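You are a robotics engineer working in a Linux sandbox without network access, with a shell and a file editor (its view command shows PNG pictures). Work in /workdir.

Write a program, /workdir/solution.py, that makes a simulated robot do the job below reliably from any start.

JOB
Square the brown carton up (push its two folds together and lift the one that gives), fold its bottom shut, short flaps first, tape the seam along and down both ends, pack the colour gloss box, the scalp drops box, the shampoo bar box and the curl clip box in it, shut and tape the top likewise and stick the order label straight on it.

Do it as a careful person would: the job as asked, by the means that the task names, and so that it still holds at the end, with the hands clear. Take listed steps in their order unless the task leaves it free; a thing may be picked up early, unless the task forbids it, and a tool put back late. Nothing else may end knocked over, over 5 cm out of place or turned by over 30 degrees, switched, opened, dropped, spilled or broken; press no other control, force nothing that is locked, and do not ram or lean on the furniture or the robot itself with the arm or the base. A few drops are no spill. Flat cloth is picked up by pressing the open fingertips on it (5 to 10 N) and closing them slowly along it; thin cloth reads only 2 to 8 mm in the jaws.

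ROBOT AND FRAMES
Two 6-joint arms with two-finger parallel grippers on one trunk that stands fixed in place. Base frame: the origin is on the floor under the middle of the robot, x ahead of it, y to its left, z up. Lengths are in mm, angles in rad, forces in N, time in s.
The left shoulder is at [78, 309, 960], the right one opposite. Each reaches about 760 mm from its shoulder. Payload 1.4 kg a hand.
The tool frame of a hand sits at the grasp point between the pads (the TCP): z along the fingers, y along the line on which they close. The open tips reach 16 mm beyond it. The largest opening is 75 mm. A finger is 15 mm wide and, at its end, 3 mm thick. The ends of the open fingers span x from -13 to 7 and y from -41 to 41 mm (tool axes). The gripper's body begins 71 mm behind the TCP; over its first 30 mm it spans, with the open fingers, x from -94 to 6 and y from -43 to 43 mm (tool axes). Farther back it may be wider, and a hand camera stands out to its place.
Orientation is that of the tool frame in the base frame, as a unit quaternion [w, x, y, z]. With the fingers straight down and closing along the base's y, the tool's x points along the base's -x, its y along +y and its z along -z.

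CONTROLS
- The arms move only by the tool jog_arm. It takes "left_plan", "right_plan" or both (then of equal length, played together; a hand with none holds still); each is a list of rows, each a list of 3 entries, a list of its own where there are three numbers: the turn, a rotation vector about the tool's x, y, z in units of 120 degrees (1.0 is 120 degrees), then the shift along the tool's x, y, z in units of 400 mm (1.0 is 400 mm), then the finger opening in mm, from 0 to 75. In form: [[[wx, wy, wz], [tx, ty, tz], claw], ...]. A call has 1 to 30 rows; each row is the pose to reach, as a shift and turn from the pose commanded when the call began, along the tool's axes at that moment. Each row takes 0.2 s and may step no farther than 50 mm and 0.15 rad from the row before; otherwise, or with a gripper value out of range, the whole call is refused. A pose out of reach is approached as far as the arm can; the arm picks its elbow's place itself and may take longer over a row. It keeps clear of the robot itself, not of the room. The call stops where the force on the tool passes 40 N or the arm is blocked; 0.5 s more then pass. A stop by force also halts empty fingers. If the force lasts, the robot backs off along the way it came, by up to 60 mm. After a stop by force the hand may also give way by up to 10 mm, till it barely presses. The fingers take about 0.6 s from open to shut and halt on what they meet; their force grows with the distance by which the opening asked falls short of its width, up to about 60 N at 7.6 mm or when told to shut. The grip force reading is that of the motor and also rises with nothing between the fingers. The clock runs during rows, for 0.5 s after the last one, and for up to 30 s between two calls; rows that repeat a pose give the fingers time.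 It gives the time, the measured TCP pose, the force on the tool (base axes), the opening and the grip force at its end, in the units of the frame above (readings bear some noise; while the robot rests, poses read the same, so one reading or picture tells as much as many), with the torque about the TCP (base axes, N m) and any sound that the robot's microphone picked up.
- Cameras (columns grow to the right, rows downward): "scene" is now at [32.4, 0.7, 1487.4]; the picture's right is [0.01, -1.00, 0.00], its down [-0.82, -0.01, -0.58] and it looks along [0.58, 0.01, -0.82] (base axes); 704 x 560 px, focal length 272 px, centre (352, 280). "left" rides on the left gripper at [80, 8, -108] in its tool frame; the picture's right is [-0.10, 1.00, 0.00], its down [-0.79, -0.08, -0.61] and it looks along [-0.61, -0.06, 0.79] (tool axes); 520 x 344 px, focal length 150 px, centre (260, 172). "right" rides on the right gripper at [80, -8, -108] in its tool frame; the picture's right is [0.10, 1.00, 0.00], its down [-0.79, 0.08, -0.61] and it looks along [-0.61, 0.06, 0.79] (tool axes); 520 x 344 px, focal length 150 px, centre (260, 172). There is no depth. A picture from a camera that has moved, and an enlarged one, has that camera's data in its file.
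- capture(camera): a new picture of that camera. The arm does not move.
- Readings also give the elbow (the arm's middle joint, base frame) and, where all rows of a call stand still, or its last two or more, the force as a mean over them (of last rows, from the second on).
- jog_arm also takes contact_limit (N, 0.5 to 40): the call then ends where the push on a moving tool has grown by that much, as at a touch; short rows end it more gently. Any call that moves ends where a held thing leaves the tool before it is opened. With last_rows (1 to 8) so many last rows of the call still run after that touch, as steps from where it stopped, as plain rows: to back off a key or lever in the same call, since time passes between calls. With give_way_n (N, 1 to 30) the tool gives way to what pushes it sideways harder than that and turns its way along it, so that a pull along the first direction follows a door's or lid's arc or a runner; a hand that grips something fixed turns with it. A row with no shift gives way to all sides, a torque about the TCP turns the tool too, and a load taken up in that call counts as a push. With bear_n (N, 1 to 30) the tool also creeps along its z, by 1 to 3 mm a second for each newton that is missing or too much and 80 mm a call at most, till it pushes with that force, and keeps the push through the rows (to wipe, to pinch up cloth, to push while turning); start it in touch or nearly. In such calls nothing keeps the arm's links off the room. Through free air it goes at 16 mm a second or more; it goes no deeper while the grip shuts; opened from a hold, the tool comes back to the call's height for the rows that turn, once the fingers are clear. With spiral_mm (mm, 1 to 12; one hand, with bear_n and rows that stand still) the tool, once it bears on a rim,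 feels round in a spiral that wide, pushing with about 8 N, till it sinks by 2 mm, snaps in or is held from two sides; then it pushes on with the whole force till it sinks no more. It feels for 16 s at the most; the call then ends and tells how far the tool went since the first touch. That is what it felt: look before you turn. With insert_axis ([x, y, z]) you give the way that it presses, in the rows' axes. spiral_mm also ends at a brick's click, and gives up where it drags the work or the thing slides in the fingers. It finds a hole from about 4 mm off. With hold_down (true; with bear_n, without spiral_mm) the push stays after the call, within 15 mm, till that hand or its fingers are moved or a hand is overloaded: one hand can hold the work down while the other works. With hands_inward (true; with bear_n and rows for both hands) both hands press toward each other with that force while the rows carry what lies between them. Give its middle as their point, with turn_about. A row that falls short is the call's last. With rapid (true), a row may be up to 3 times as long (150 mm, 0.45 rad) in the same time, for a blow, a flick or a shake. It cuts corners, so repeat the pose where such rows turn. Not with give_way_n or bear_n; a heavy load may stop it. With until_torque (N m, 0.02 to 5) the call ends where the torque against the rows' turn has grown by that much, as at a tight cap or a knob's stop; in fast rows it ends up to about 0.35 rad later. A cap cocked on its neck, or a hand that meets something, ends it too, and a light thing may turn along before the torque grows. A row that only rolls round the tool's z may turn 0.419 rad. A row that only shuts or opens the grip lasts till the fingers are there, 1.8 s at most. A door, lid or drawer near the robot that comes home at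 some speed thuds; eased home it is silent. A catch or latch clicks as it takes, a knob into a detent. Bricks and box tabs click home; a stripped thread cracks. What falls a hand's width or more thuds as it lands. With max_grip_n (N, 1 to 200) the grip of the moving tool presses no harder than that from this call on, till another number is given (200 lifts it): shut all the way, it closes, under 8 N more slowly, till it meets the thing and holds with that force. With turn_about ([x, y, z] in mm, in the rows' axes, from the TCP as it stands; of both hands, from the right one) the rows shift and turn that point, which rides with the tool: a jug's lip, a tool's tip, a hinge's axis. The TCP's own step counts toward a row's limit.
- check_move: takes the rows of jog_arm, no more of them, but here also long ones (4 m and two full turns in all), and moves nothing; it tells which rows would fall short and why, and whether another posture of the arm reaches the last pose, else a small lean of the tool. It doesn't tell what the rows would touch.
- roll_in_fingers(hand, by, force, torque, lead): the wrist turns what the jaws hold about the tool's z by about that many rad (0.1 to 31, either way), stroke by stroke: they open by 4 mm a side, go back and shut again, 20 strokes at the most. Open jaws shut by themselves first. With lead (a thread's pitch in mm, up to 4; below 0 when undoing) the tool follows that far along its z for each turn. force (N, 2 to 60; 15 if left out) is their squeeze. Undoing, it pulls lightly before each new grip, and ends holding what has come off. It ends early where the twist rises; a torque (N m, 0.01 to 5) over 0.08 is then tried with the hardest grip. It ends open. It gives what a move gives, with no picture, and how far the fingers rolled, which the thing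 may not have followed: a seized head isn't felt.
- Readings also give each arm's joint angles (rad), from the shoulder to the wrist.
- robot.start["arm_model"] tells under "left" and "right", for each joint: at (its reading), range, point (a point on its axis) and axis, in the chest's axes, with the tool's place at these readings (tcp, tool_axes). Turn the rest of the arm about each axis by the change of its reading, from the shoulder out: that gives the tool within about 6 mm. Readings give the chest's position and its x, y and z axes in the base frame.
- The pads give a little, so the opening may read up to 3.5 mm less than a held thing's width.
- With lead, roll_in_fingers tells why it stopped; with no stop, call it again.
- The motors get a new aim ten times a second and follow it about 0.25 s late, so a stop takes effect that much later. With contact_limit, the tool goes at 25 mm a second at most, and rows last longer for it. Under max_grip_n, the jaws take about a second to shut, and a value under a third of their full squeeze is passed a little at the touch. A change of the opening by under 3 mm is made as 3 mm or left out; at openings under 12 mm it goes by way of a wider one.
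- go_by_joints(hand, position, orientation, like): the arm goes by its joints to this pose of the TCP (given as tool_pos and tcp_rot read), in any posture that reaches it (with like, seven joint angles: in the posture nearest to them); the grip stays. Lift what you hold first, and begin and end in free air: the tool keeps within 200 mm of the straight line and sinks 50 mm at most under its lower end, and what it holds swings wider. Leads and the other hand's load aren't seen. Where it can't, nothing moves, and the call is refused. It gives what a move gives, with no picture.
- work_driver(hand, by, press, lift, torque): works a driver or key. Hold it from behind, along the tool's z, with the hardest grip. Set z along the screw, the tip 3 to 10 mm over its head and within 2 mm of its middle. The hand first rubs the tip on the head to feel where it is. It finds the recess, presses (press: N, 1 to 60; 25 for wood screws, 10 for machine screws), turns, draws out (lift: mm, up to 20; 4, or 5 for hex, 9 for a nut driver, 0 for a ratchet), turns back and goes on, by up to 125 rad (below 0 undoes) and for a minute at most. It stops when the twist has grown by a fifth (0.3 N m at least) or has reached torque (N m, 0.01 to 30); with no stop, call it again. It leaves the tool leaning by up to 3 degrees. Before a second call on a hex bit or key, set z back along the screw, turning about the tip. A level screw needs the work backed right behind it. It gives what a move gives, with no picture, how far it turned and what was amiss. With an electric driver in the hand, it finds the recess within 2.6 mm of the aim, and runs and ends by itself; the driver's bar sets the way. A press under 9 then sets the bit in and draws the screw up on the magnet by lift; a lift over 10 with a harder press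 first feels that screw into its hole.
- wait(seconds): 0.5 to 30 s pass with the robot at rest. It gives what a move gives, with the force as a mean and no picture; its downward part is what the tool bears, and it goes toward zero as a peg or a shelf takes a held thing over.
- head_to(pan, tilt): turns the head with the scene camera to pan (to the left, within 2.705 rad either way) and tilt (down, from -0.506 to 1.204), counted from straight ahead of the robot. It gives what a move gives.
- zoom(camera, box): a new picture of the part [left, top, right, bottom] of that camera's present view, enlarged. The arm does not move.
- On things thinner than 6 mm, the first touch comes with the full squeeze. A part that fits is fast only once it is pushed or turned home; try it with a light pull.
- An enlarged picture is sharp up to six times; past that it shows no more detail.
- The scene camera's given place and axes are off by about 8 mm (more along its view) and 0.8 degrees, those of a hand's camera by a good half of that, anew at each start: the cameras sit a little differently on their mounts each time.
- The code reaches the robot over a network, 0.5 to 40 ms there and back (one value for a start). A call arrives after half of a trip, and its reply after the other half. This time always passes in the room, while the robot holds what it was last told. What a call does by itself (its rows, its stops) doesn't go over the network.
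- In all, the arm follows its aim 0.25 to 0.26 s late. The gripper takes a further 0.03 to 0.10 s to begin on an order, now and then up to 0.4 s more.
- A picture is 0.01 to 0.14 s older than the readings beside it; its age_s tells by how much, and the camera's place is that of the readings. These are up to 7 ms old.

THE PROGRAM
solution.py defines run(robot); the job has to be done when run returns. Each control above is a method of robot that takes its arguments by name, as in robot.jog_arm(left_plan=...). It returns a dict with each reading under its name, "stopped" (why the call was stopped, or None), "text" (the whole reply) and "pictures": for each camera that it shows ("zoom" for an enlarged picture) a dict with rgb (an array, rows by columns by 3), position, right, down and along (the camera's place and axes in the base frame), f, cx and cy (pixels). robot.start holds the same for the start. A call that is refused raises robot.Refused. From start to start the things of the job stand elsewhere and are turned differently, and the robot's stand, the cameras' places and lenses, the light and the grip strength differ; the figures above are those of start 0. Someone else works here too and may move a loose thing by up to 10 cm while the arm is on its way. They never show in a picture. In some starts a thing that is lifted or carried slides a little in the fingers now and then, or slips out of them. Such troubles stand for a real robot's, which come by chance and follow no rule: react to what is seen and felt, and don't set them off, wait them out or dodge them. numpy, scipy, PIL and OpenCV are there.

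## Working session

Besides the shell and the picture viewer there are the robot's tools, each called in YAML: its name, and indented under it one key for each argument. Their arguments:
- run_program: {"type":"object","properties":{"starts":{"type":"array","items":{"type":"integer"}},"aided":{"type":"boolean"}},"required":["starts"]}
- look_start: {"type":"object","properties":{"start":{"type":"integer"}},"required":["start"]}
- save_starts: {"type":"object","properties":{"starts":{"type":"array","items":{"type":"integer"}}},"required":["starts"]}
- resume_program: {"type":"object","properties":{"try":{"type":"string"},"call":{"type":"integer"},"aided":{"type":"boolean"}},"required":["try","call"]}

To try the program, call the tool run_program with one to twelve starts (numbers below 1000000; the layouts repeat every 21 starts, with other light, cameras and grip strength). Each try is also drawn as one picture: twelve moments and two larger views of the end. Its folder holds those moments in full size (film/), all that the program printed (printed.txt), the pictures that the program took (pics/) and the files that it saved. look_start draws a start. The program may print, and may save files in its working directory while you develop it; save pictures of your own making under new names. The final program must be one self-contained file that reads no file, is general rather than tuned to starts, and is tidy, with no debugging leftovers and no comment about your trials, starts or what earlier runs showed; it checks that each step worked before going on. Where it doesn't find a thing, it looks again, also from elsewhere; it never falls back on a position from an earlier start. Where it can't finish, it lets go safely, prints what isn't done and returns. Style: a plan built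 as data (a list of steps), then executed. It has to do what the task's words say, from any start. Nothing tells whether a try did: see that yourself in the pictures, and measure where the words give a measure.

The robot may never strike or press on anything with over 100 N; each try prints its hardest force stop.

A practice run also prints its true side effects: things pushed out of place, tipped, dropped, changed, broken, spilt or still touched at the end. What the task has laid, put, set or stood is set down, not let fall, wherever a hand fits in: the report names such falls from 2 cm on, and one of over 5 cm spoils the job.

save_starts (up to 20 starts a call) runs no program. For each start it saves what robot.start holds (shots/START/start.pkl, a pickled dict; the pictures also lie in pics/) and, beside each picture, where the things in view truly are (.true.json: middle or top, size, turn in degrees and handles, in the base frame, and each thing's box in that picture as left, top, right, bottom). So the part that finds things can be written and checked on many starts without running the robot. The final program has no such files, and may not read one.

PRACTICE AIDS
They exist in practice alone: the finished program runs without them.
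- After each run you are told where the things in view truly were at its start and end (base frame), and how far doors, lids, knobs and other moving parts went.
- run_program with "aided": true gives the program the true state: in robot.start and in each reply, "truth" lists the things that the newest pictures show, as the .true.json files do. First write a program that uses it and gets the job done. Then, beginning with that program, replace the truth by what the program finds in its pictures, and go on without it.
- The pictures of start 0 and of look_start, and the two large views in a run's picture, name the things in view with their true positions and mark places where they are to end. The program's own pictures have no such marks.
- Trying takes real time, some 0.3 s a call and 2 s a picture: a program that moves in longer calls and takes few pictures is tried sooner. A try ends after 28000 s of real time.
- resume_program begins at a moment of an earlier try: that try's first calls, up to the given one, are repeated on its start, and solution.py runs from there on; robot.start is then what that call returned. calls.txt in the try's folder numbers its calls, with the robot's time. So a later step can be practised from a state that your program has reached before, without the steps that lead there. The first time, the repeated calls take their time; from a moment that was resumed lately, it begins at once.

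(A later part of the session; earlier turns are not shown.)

View /workdir/v/a.png

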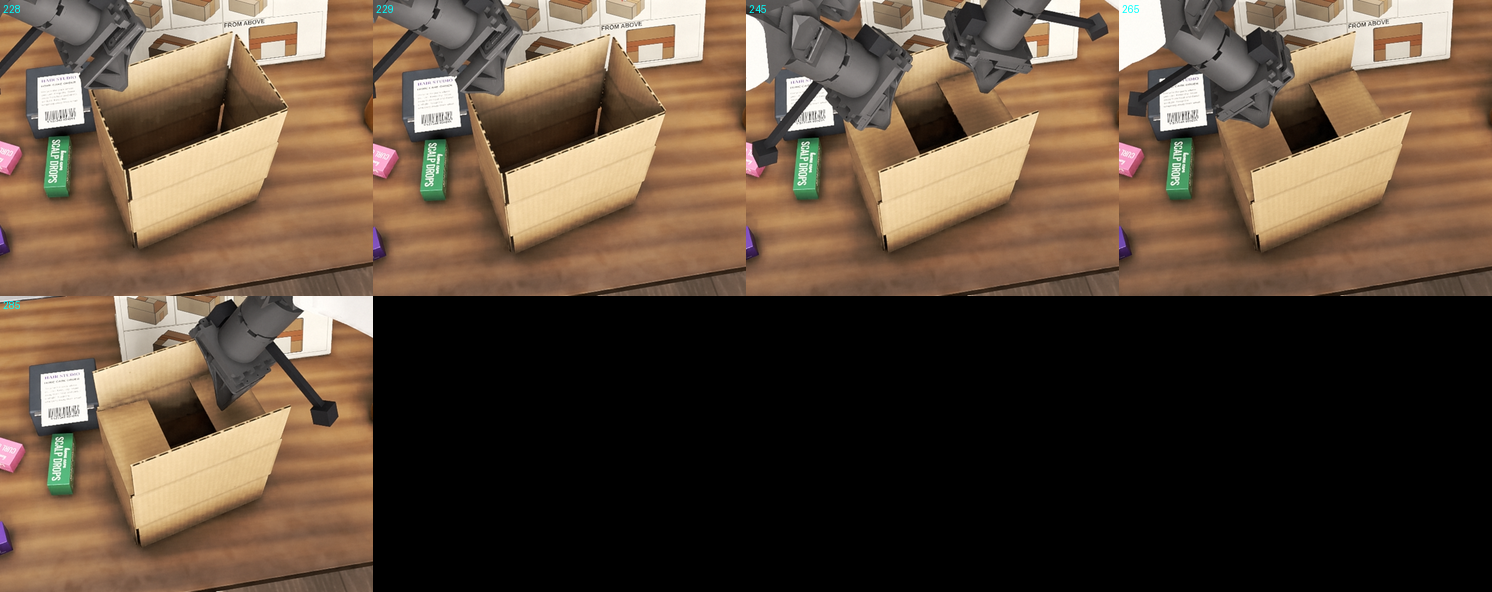

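```bash
cd /workdir && wc -l src/*.py dev/*.py && cat src/10_geometry.py src/20_arms.py
```

```text
   183 src/10_geometry.py
   437 src/20_arms.py
    94 src/30_things.py
   208 src/40_eyes.py
   220 src/45_fit.py
   216 src/60_job.py
    71 src/62_survey.py
   230 src/64_carry.py
   276 src/70_carton.py
    97 src/72_flaps.py
    85 src/74_tape.py
    33 src/76_pack.py
    54 dev/cal.py
    35 dev/cal2.py
    61 dev/cal3.py
    27 dev/cal4.py
    35 dev/cal5.py
    28 dev/cal6.py
    55 dev/cal7.py
   318 dev/core.py
    54 dev/data.py
    50 dev/design.py
    17 dev/e1.py
    21 dev/e10.py
    16 dev/e11.py
    24 dev/e12.py
    24 dev/e13.py
    20 dev/e13b.py
    29 dev/e14.py
    14 dev/e2.py
    23 dev/e3.py
    28 dev/e4.py
    23 dev/e5.py
    29 dev/e6.py
    24 dev/e7.py
    20 dev/e8.py
    34 dev/e9.py
    56 dev/fake.py
    34 dev/fit.py
   204 dev/harness.py
    33 dev/ik.py
     2 dev/imp.py
    23 dev/kin.py
    24 dev/lay.py
    25 dev/layouts.py
   138 dev/lib0.py
     8 dev/mont.py
    21 dev/reach.py
    24 dev/reach2.py
    22 dev/replay.py
    25 dev/vis.py
     1 dev/x0.py
     3 dev/x1.py
    18 dev/x10.py
    24 dev/x11.py
    10 dev/x12.py
    24 dev/x13.py
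    38 dev/x14.py
    22 dev/x15.py
     3 dev/x16.py
    11 dev/x17.py
    29 dev/x18.py
    31 dev/x19.py
    23 dev/x2.py
     4 dev/x20.py
     2 dev/x21.py
    27 dev/x3.py
     3 dev/x4.py
     3 dev/x5.py
    14 dev/x6.py
     3 dev/x7.py
    23 dev/x8.py
    42 dev/x9.py
  4210 total
"""Makes up a flat carton, packs four boxes in it, tapes it shut and labels it.

Lengths are in mm, forces in N, and angles in degrees except those of the joints.
"""
from contextlib import suppress
from dataclasses import dataclass, field, replace
from functools import cached_property, lru_cache
from itertools import combinations, product

import cv2
import numpy as np
from scipy import ndimage, optimize, sparse
from scipy.spatial.transform import Rotation

# ---------------------------------------------------------------- geometry

EX, EY, EZ = np.eye(3)
ZERO = np.zeros(3)


class Failed(Exception):
    """A step did not come out as it should."""


def vec(*values):
    return np.array(values, float)


def norm(v):
    return float(np.linalg.norm(v))


def unit(v):
    return np.asarray(v, float) / norm(v)


def sin(degrees):
    return np.sin(np.radians(degrees))


def cos(degrees):
    return np.cos(np.radians(degrees))


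def heading(degrees):
    return vec(cos(degrees), sin(degrees), 0)


def azimuth(v):
    return float(np.degrees(np.arctan2(v[1], v[0])))


def wrap(degrees, period=360):
    return (degrees + period / 2) % period - period / 2


def level(v):
    return vec(v[0], v[1], 0)


def rot(axis, degrees):
    return Rotation.from_rotvec(unit(axis) * np.radians(degrees)).as_matrix()


def rotvec(R):
    return Rotation.from_matrix(R).as_rotvec()


def turned(v):
    return Rotation.from_rotvec(v).as_matrix()


def frame(z, x=None, y=None):
    """Axes with the given z, and x or y as near to the given one as can be."""
    z = unit(z)
    if x is None:
        x = np.cross(y, z)
    x = unit(x - z * (z @ x))
    return np.column_stack([x, np.cross(z, x), z])


@dataclass
class Solid:
    """A box in space: its middle, its axes as columns, and its size along them."""
    centre: np.ndarray
    axes: np.ndarray
    size: np.ndarray

    def at(self, x, y, z):
        return self.centre + self.axes @ vec(x, y, z)

    @property
    def yaw(self):
        return azimuth(self.axes[:, 0])

    def bears(self, part):
        """A solid given in this one's axes, as it is in space."""
        return replace(part, centre=self.at(*part.centre), axes=self.axes @ part.axes)

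    def local(self, other):
        """A solid as it is in this one's axes."""
        return replace(other, centre=(other.centre - self.centre) @ self.axes, axes=self.axes.T @ other.axes)

    def moved(self, shift, twist=0.0):
        return replace(self, centre=self.centre + shift, axes=rot(EZ, twist) @ self.axes)

    def corners(self):
        return self.centre + np.array(list(product((-0.5, 0.5), repeat=3))) * self.size @ self.axes.T

    def edges(self, eye=None):
        """The two ends of each edge, in its own axes."""
        corners = np.array(list(product((-0.5, 0.5), repeat=3))) * self.size
        return np.array([(corners[i], corners[i | bit]) for bit in (4, 2, 1) for i in range(8) if not i & bit])

    def slabs(self):
        """The normals of its pairs of faces, and their distances from the middle."""
        return self.axes.T, self.size / 2

    def outline(self):
        """Points along the edges, as spheres of no size."""
        points = np.concatenate([np.linspace(a, b, int(norm(b - a) / 20) + 2) for a, b in Solid.edges(self)])
        return np.column_stack([self.centre + points @ self.axes.T, np.zeros(len(points))])

    def hides(self, eye, points):
        normals, halves = self.slabs()
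        start, run = normals @ (eye - self.centre), (points - eye) @ normals.T + 1e-9
        crossings = np.sort([(side * np.maximum(halves - 0.3, 0) - start) / run for side in (-1, 1)], axis=0)
        return crossings[0].max(1).clip(0) < crossings[1].min(1).clip(None, 1)


class Drum(Solid):
    """A cylinder along its z."""

    def edges(self, eye=EX):
        """Its rims, and its two flanks as they show from the eye."""
        local, (radius, _, half) = (eye - self.centre) @ self.axes, self.size / 2
        spread = np.degrees(np.arccos(min(radius / max(norm(local[:2]), 1), 1)))
        flanks = [[radius * heading(azimuth(local) + side * spread) + z * EZ for z in (-half, half)] for side in (-1, 1)]
        return np.array(flanks + [[radius * heading(a + b) + z * EZ for b in (-6, 6)] for a in range(0, 360, 12) for z in (-half, half)])

    def slabs(self):
        normals = np.array([EZ] + [heading(a) for a in range(0, 180, 20)])
        return normals @ self.axes.T, np.r_[self.size[2], np.full(9, 0.98 * self.size[0])] / 2


def place_of(thing):
    return vec(*thing.centre[:2], thing.yaw)


def standing(x, y, floor, yaw, size):
    return Solid(vec(x, y, floor + size[2] / 2), rot(EZ, yaw), vec(*size))


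def gaps(spheres, solids):
    """Distance of each sphere (x, y, z, radius) from the nearest of the solids."""
    centres, axes, sizes = (np.array([getattr(s, k) for s in solids]) for k in ("centre", "axes", "size"))
    d = np.abs((spheres[None, :, :3] - centres[:, None]) @ axes) - sizes[:, None] / 2
    return (np.linalg.norm(np.maximum(d, 0), axis=2) + np.minimum(d.max(2), 0)).min(0) - spheres[:, 3]


def clearance(solids, others):
    return float(gaps(np.vstack([solid.outline() for solid in solids]), others).min())


def best_of(options, checks, enough=np.inf):
    """The best of some (cost, option) pairs, and its ease: the least that its checks give, 1 at most. An option is worth its ease less its cost.

    The checks are drawn one by one, and no more of them once the option cannot win; the first option that is easy enough ends the search.
    """
    best, easy, worth = None, -np.inf, -np.inf
    for cost, option in sorted(options, key=lambda pair: pair[0]):
        if 1 - cost <= worth or easy >= enough:
            break
        ease = 1.0
        for value in checks(option):
            ease = min(ease, value)
            if ease - cost <= worth:
                break
        else:
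            best, easy, worth = option, ease, ease - cost
    return best, easy


# ---------------------------------------------------------------- the arms

SIDE = {"left": 1, "right": -1}
OTHER = {"left": "right", "right": "left"}
DOWN = np.diag([-1.0, 1.0, -1.0])
LOW = vec(-2.583, -1.536, 0.30, -1.536, 0.035, -2.059)
HIGH = vec(3.019, 2.059, 3.054, 1.536, 3.107, 2.059)
STIFFNESS = vec(80, 80, 80, 10, 10, 10)
FRICTION = np.radians([0.42, 1.3, 1.3, 1.4, 1.0, 0.7])
SAG = np.radians([0.04, 0.06, 0.06, 0.5, 0.9, 0.9])
UPPER_ARM, FOREARM, FOREARM_RISE = 264.0, np.hypot(245, 60), np.arctan2(60, 245)
TIP = 16.0
OPEN = 75.0


def shoulder_of(hand):
    return vec(60, 300 * SIDE[hand], 960)


def inverse(hand, p, R):
    """Joint angles for a tool pose; beyond reach the elbow's angle comes out under its limit."""
    s = SIDE[hand]
    z = R[:, 2]
    w = p - 166.3 * z - 44 * R[:, 0] - shoulder_of(hand)
    yaw = np.arctan2(w[1], w[0])
    out, across = vec(np.cos(yaw), np.sin(yaw), 0), vec(-np.sin(yaw), np.cos(yaw), 0)
    pitch = np.arctan2(-z[2], z @ out)
    r, h = np.hypot(w[0], w[1]) - 20 - 74 * np.cos(pitch), w[2] + 74 * np.sin(pitch)
    span = np.hypot(r, h)
    shoulder = np.arctan2(r, h) - np.arccos(np.clip((UPPER_ARM**2 + span**2 - FOREARM**2) / (2 * UPPER_ARM * span), -1, 1))
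    fore = FOREARM_RISE - np.arctan2(h - UPPER_ARM * np.cos(shoulder), r - UPPER_ARM * np.sin(shoulder))
    elbow = fore - shoulder + np.pi / 2 - max(0.0, span - UPPER_ARM - FOREARM) / 100
    x0 = -np.sin(pitch) * out - np.cos(pitch) * EZ
    roll = np.arctan2(-R[:, 1] @ x0, R[:, 0] @ x0)
    return vec(-s * yaw, shoulder, elbow, pitch - fore, np.pi / 2 + s * np.arcsin(np.clip(z @ across, -1, 1)), -s * roll)


def turn_about(axis, angle):
    R, i, j = np.eye(3), (axis + 1) % 3, (axis + 2) % 3
    R[i, i] = R[j, j] = np.cos(angle)
    R[j, i] = np.sin(angle)
    R[i, j] = -R[j, i]
    return R


def chain(hand, q):
    """Tool position and axes, and a point on and the direction of each joint's axis."""
    s = SIDE[hand]
    R0 = turn_about(2, -s * q[0])
    R1 = R0 @ turn_about(1, q[1])
    R2 = R1 @ turn_about(1, q[2] - np.pi / 2)
    R3 = R2 @ turn_about(1, q[3])
    R4 = R3 @ turn_about(2, s * (q[4] - np.pi / 2))
    R5 = R4 @ turn_about(0, -s * q[5])
    base = shoulder_of(hand)
    shoulder = base + 20 * R0[:, 0]
    elbow = shoulder + UPPER_ARM * R1[:, 2]
    wrist = elbow + R2 @ vec(245, 0, 60)
    hub = wrist + 74 * R3[:, 0]
    tcp = hub + R5 @ vec(166.3, 0, -44)
    axes = np.array([-s * EZ, R0[:, 1], R0[:, 1], R0[:, 1], s * R3[:, 2], -s * R4[:, 0]])
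    return tcp, np.column_stack([-R5[:, 2], R5[:, 1], R5[:, 0]]), np.array([base, shoulder, elbow, wrist, hub, hub]), axes


def jacobian(hand, q):
    tcp, _, points, axes = chain(hand, q)
    return np.vstack([np.cross(axes, tcp - points).T / 1000, axes.T])


def droop(hand, q):
    """How far the gears, behind the readings, give way to the arm's own weight."""
    tcp, R, points, axes = chain(hand, q)
    centres = [*(points[1:4] + points[2:5]) / 2, tcp + R @ vec(-40, 0, -110)]
    torque = np.zeros(6)
    for centre, weight, joints in zip(centres, (12.8, 9.8, 4.4, 7.4), (2, 3, 4, 6)):
        torque[:joints] += (axes * np.cross((centre - points) / 1000, -weight * EZ)).sum(1)[:joints]
    return SAG * torque


@dataclass
class Way:
    """A waypoint: TCP position, tool axes, opening, and the force and torque to exert there. None keeps the last."""
    p: np.ndarray = None
    R: np.ndarray = None
    grip: float = None
    force: np.ndarray = None
    torque: np.ndarray = None

    def after(self, last):
        return replace(last, **{k: v for k, v in vars(self).items() if v is not None})

    def toward(self, other, f):
        R = self.R @ Rotation.from_rotvec(rotvec(self.R.T @ other.R) * f).as_matrix()
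        return Way(self.p + f * (other.p - self.p), R, other.grip,
                   self.force + f * (other.force - self.force), self.torque + f * (other.torque - self.torque))

    def moved(self, shift, force=None):
        return replace(self, p=self.p + shift, force=self.force if force is None else force)

    @property
    def tip(self):
        return self.p + TIP * self.R[:, 2]


def tip_at(point, R, grip=0.0, force=ZERO):
    return Way(point - TIP * R[:, 2], R, grip, force, np.cross(TIP * R[:, 2], force) / 1000)


def touching(point, way, R, push=0.0):
    """The shut fingertips on a face, pushing this way into it; a push under 0 is a gap of so many mm."""
    local = way @ R
    corner = vec(4.0 if local[0] > 0 else -9.0, np.copysign(3.0, local[1]), 0)
    return tip_at(point - (corner @ local + max(-push, 0)) * way, R, force=max(push, 0) * way)


@dataclass
class Load:
    """What a hand holds, in tool axes: its weight, its centre of mass and spheres that wrap it."""
    weight: float = 0.0
    centre: np.ndarray = field(default_factory=lambda: ZERO)
    spheres: np.ndarray = field(default_factory=lambda: np.empty((0, 4)))


@lru_cache(maxsize=None)
def hand_spheres(hand, grip):
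    """Spheres that wrap the fingers (from the tips on), the gripper and its camera, in tool axes."""
    finger = [(-3, 2, 11, 6), (-3, 3, 0, 8), (-5, 5, -15, 10), (-6, 7, -34, 12), (-24, 7, -38, 11), (-8, 11, -56, 15), (-34, 11, -58, 15), (-60, 9, -63, 12)]
    fingers = [(x, s * (grip / 2 + y), z, r) for x, y, z, r in finger for s in (1, -1)]
    body = [(x, y, -88, 22) for x in (-76, -44, -12) for y in (-26, 0, 26)]
    motor = [(-44, 0, -125, 36), (-44, 0, -166, 40)]
    camera = [(80, 8 * SIDE[hand], -108, 20), (52, 4 * SIDE[hand], -112, 14), (22, 0, -112, 16)]
    return np.array(fingers + body + motor + camera, float)


class Arm:
    """One arm's true state, and what its soft joints must be told to get where they should be.

    Apart from what they sag, its true joint angles lie by zero off their readings, and the whole arm by shift off its drawing.
    """

    def __init__(self, hand, reading):
        self.hand, self.zero, self.shift = hand, np.zeros(6), ZERO
        self.band = np.array([-FRICTION, FRICTION])
        self.sense = np.zeros(6, int)
        self.load = Load()
        self.goal = Way(None, DOWN, OPEN, ZERO, ZERO)
        self.read(reading)
        self.command = self.reading.copy()
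        self.goal = replace(self.goal, p=self.p, R=self.R)

    def read(self, reading):
        self.reading = np.delete(reading[self.hand + "_joint angles"], 2)
        self.width = reading[self.hand + "_width"]
        q = self.reading + self.zero
        self.q = q + droop(self.hand, q) - SAG * self.effort(self.goal, q)
        self.p, self.R = self.pose(self.q)

    def pose(self, q):
        p, R = chain(self.hand, q)[:2]
        return p + self.shift, R

    def solve(self, way):
        return inverse(self.hand, way.p - self.shift, way.R)

    def within(self, q, room):
        return np.clip(q, LOW + self.zero + room, HIGH + self.zero - room)

    def margin(self, way):
        """How far the joint nearest to a limit is from it at this waypoint."""
        q = self.solve(way) - self.zero
        return float(min((q - LOW).min(), (HIGH - q).min()))

    @property
    def tip(self):
        return self.p + TIP * self.R[:, 2]

    @property
    def tool(self):
        return Solid(self.p, self.R, ZERO)

    def spheres(self, q, grip, loaded=True):
        tcp, R, (_, shoulder, elbow, wrist, _, _), _ = chain(self.hand, q)
        local = np.vstack([hand_spheres(self.hand, round(grip)), (self.load if loaded else Load()).spheres])
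        links = [(*(wrist + f * (elbow - wrist)), 48) for f in (0, 0.25, 0.5, 0.75, 1)] + [(*(elbow + shoulder) / 2, 50)]
        return np.vstack([np.column_stack([tcp + local[:, :3] @ R.T, local[:, 3]]), links]) + np.r_[self.shift, 0]

    def spheres_at(self, way):
        return self.spheres(self.solve(way), way.grip)

    def effort(self, way, q):
        """The joints' torques that bear the load and exert the force wanted."""
        up = self.load.weight * EZ
        return jacobian(self.hand, q).T @ np.r_[way.force + up, way.torque + np.cross(way.R @ self.load.centre / 1000, up)]

    def lead(self, way, q):
        """By how much a command must differ from the true joint angles, were there no friction."""
        return self.effort(way, q) * (1 / STIFFNESS + SAG) - droop(self.hand, q) - self.zero

    def commands(self, ways):
        """Joint commands that lead the waypoints by what friction and force take."""
        at, out = self.q.copy(), []
        for way in ways:
            q = self.solve(way)
            moves = np.abs(q - at) > 0.0015
            self.sense = np.where(moves, np.sign(q - at), self.sense).astype(int)
            at = np.where(moves, q, at)
            friction = np.where(self.sense > 0, self.band[1], np.where(self.sense < 0, self.band[0], 0))
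            out.append(np.clip(at + friction + self.lead(way, q), LOW + 0.015, HIGH - 0.015))
        return out

    def learn(self, before):
        """After a move through free air: take the lag of each joint that slid as its friction."""
        lag = self.command - self.q - self.lead(self.goal, self.q)
        short = (self.solve(self.goal) - self.q) * self.sense > 0
        for j, sense in enumerate(self.sense):
            if sense and (short[j] or abs(self.q[j] - before[j]) > 0.003):
                self.band[int(sense > 0), j] = sense * np.clip(sense * lag[j], 0, 2.2 * FRICTION[j])

    def miss(self):
        return norm(self.p - self.goal.p), np.degrees(norm(rotvec(self.R.T @ self.goal.R)))


def apart(a, b):
    """The gap between two sets of spheres."""
    return float((np.linalg.norm(a[:, None, :3] - b[None, :, :3], axis=2) - a[:, None, 3] - b[None, :, 3]).min())


class Router:
    """Finds a way through free air for one arm, in joint space."""
    STRIDE = 0.06

    def __init__(self, arm, goal, solids, other=None):
        self.arm, self.solids, self.other = arm, solids, other
        self.clear = 28.0
        self.grips = {arm.goal.grip, goal.grip}
        self.start, self.end = arm.solve(arm.goal), arm.solve(goal)
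        self.ends = [(s[:, :3], self.gaps(s)) for s in map(self.spheres, (self.start, self.end))]

    def spheres(self, q):
        return np.vstack([self.arm.spheres(q, grip) for grip in self.grips])

    def gaps(self, spheres):
        gap = gaps(spheres, self.solids)
        if self.other is not None:
            between = np.linalg.norm(spheres[:, None, :3] - self.other[None, :, :3], axis=2) - self.other[None, :, 3]
            gap = np.minimum(gap, between.min(1) - spheres[:, 3])
        return gap

    def free(self, q):
        """Clear of everything; near either end of the way, by as little as the end itself is."""
        spheres = self.spheres(q)
        need = np.min([gap - 4 + 0.15 * np.linalg.norm(spheres[:, :3] - at, axis=1) for at, gap in self.ends], 0)
        return bool((self.gaps(spheres) >= np.minimum(need, self.clear)).all())

    def line(self, a, b):
        n = int(np.abs(b - a).max() / self.STRIDE) + 1
        return [a + (b - a) * k / n for k in range(1, n + 1)]

    def open(self, *nodes):
        return all(self.free(q) for a, b in zip(nodes, nodes[1:]) for q in self.line(a, b))

    def retreats(self, q):
        """Postures that lie a clear stretch up or back from this one."""
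        p, R = self.arm.pose(q)
        shifts = [d * r for r in (50, 110, 180) for d in (EZ, -R[:, 2], unit(EZ - R[:, 2]))]
        postures = (self.arm.within(self.arm.solve(Way(p + shift, R)), 0.1) for shift in shifts)
        return [q] + [r for r in postures if self.open(q, r)]

    def nodes(self):
        if self.open(self.start, self.end):
            return [self.start, self.end]
        firsts, lasts = self.retreats(self.start), self.retreats(self.end)

        def length(vias):
            return np.abs(np.diff([self.start, *vias, self.end], axis=0)).max(1).sum()

        for vias in sorted(product(firsts, lasts), key=length)[:40]:
            if self.open(*vias):
                return [self.start, *vias, self.end]
        rng = np.random.default_rng(0)
        for spread in np.linspace(0.2, 1.0, 250):
            a, b = firsts[rng.integers(len(firsts))], lasts[rng.integers(len(lasts))]
            via = self.arm.within(a + rng.random() * (b - a) + spread * rng.normal(size=6) * vec(0.7, 0.6, 0.6, 0.8, 0.6, 0.4), 0.1)
            if self.free(via) and self.open(a, via, b):
                return [self.start, a, via, b, self.end]
        return None

    def path(self):
        nodes = self.nodes()
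        if nodes is None:
            self.clear = 10.0
            nodes = self.nodes()
        return nodes and [q for a, b in zip(nodes, nodes[1:]) if norm(b - a) > 1e-6 for q in self.line(a, b)] + [self.end]


class Body:
    """Moves the two arms."""

    def __init__(self, robot):
        self.robot = robot
        self.last = robot.start
        self.arms = {hand: Arm(hand, self.last) for hand in SIDE}
        self.left, self.right = self.arms["left"], self.arms["right"]

    def take(self, reply):
        self.last = reply
        for arm in self.arms.values():
            arm.read(reply)
        return reply

    def spheres(self):
        return np.vstack([arm.spheres(arm.q, arm.width, loaded=False) for arm in self.arms.values()])

    def wait(self, seconds):
        self.take(self.robot.wait(seconds=seconds))

    def play(self, rows, **options):
        """Send joint commands with openings, cut up to suit the limits of a row and of a call."""
        def told(h, q):
            return chain(h, q)[:2]

        poses = {h: [told(h, self.arms[h].command) + (None, self.arms[h].command)] for h in rows}
        for row in zip(*rows.values()):
            parts = 1
            for h, (q, _) in zip(rows, row):
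                (p, R), (p0, R0) = told(h, q), poses[h][-1][:2]
                parts = max(parts, int(norm(p - p0) / 46) + 1, int(norm(rotvec(R0.T @ R)) / 0.14) + 1)
            for h, (q, grip) in zip(rows, row):
                poses[h] += [told(h, part) + (grip, part) for part in np.linspace(poses[h][-1][3], q, parts + 1)[1:]]
        done, total = 0, len(poses[next(iter(rows))]) - 1
        while done < total:
            end = done + 1
            while end < min(done + 30, total) and all(np.trace(ps[done][1].T @ ps[end + 1][1]) > -0.5 for ps in poses.values()):
                end += 1
            plans = {}
            for h, ps in poses.items():
                p0, R0 = ps[done][:2]
                plans[h + "_plan"] = [[(rotvec(R0.T @ R) / np.radians(120)).tolist(), (R0.T @ (p - p0) / 400).tolist(), float(grip)]
                                      for p, R, grip, _ in ps[done + 1:end + 1]]
            stopped = self.take(self.robot.jog_arm(**plans, **options))["stopped"]
            for h, ps in poses.items():
                self.arms[h].command = self.arms[h].reading.copy() if stopped else ps[end][3]
            if stopped:
                return False
            done = end
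        return True

    def move(self, left=None, right=None, step=35, turn=7, hold=0, exact=0, **options):
        """Straight from waypoint to waypoint, by at most step and turn a row; with exact, set right at the end so many times."""
        paths = {}
        for h, ways in (("left", left), ("right", right)):
            if ways is not None:
                paths[h] = [self.arms[h].goal]
                for way in ways if isinstance(ways, list) else [ways]:
                    paths[h].append(way.after(paths[h][-1]))
        fine = {h: [] for h in paths}
        for i in range(1, max(map(len, paths.values()))):
            legs = {h: (path[min(i - 1, len(path) - 1)], path[min(i, len(path) - 1)]) for h, path in paths.items()}
            n = max(int(max(norm(b.p - a.p) / step, np.degrees(norm(rotvec(a.R.T @ b.R))) / turn, norm(b.force - a.force) / 3) - 1e-6) + 1
                    for a, b in legs.values())
            for h, (a, b) in legs.items():
                fine[h] += [a.toward(b, k / n) for k in range(1, n + 1)]
        for _ in range(exact + 1):
            before, rows = {h: self.arms[h].q.copy() for h in fine}, {}
            for h, ways in fine.items():
                ways = ways + ways[-1:] * max(hold, 2 if exact else 0)
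                rows[h] = list(zip(self.arms[h].commands(ways), (way.grip for way in ways)))
                self.arms[h].goal = ways[-1]
            if not self.play(rows, **options):
                return False
            if exact:
                for h in fine:
                    self.arms[h].learn(before[h])
            if all(off < 1.5 and turned < 0.7 for off, turned in (self.arms[h].miss() for h in fine)):
                break
            fine = {h: ways[-1:] for h, ways in fine.items()}
        return True

    def follow(self, paths, goals, exact):
        """Along paths in joint space, all ending together."""
        n = max(len(path) for path in paths.values()) * 2 // 3 + 1
        ways = {}
        for h, path in paths.items():
            ways[h] = [Way(*self.arms[h].pose(path[int(np.ceil(len(path) * k / n)) - 1]), goals[h].grip if 3 * k > n else None, ZERO, ZERO)
                       for k in range(1, n)] + [goals[h]]
        free = self.move(**ways, step=46, turn=8)
        for h in paths:
            self.remind(h)
        if not free or any(self.arms[h].miss()[0] > 30 for h in paths):
            raise Failed("an arm was held up on its way")
        if exact:
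            self.move(**{h: Way() for h in paths}, exact=exact)

    def remind(self, hand):
        """Give the arm its command as a whole: a row that falls short leaves it aiming elsewhere."""
        q = self.arms[hand].command
        p, R = chain(hand, q)[:2]
        with suppress(self.robot.Refused):
            self.take(self.robot.go_by_joints(hand=hand, position=p.tolist(), like=np.insert(q, 2, 0).tolist(),
                                              orientation=np.roll(Rotation.from_matrix(R).as_quat(), 1).tolist()))

    def travel(self, solids, exact=0, **goals):
        """Through free air, round the solids and round each other."""
        goals = {h: way.after(replace(self.arms[h].goal, force=ZERO, torque=ZERO)) for h, way in goals.items()}
        now = {h: arm.spheres_at(arm.goal) for h, arm in self.arms.items()}
        if len(goals) == 2:
            paths = {h: Router(self.arms[h], goals[h], solids).path() for h in goals}
            if all(paths.values()):
                spheres = [[self.arms[h].spheres(path[int(f * (len(path) - 1))], goals[h].grip) for h, path in paths.items()]
                           for f in np.linspace(0, 1, 25)]
                between = [apart(*pair) for pair in spheres]
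                if min(between) >= min(35, between[0] - 2, between[-1] - 2):
                    return self.follow(paths, goals, exact)
        for order in (list(goals), list(goals)[::-1])[:len(goals)]:
            there, paths = dict(now), {}
            for h in order:
                paths[h] = Router(self.arms[h], goals[h], solids, there[OTHER[h]]).path()
                there[h] = self.arms[h].spheres_at(goals[h])
            if all(paths.values()):
                for h in order:
                    self.follow({h: paths[h]}, goals, exact)
                return None
        raise Failed("no free way for the arm")

    def eases(self, hand, stations, snug=False):
        """How comfortably the arm takes these waypoints, each among its solids: 1 with room to spare, 0 at a limit or in touch.

        The fingertips may touch, and the rest of the fingers needs less room than the hand; in a snug place, hardly any.
        """
        arm = self.arms[hand]
        for way, _ in stations:
            yield arm.margin(way) / 0.3
        for way, solids in stations:
            gap = gaps(arm.spheres_at(way), solids)
            yield min(gap[6:16].min() / 12 + 0.8 * snug, gap[16:].min() / 25)
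```

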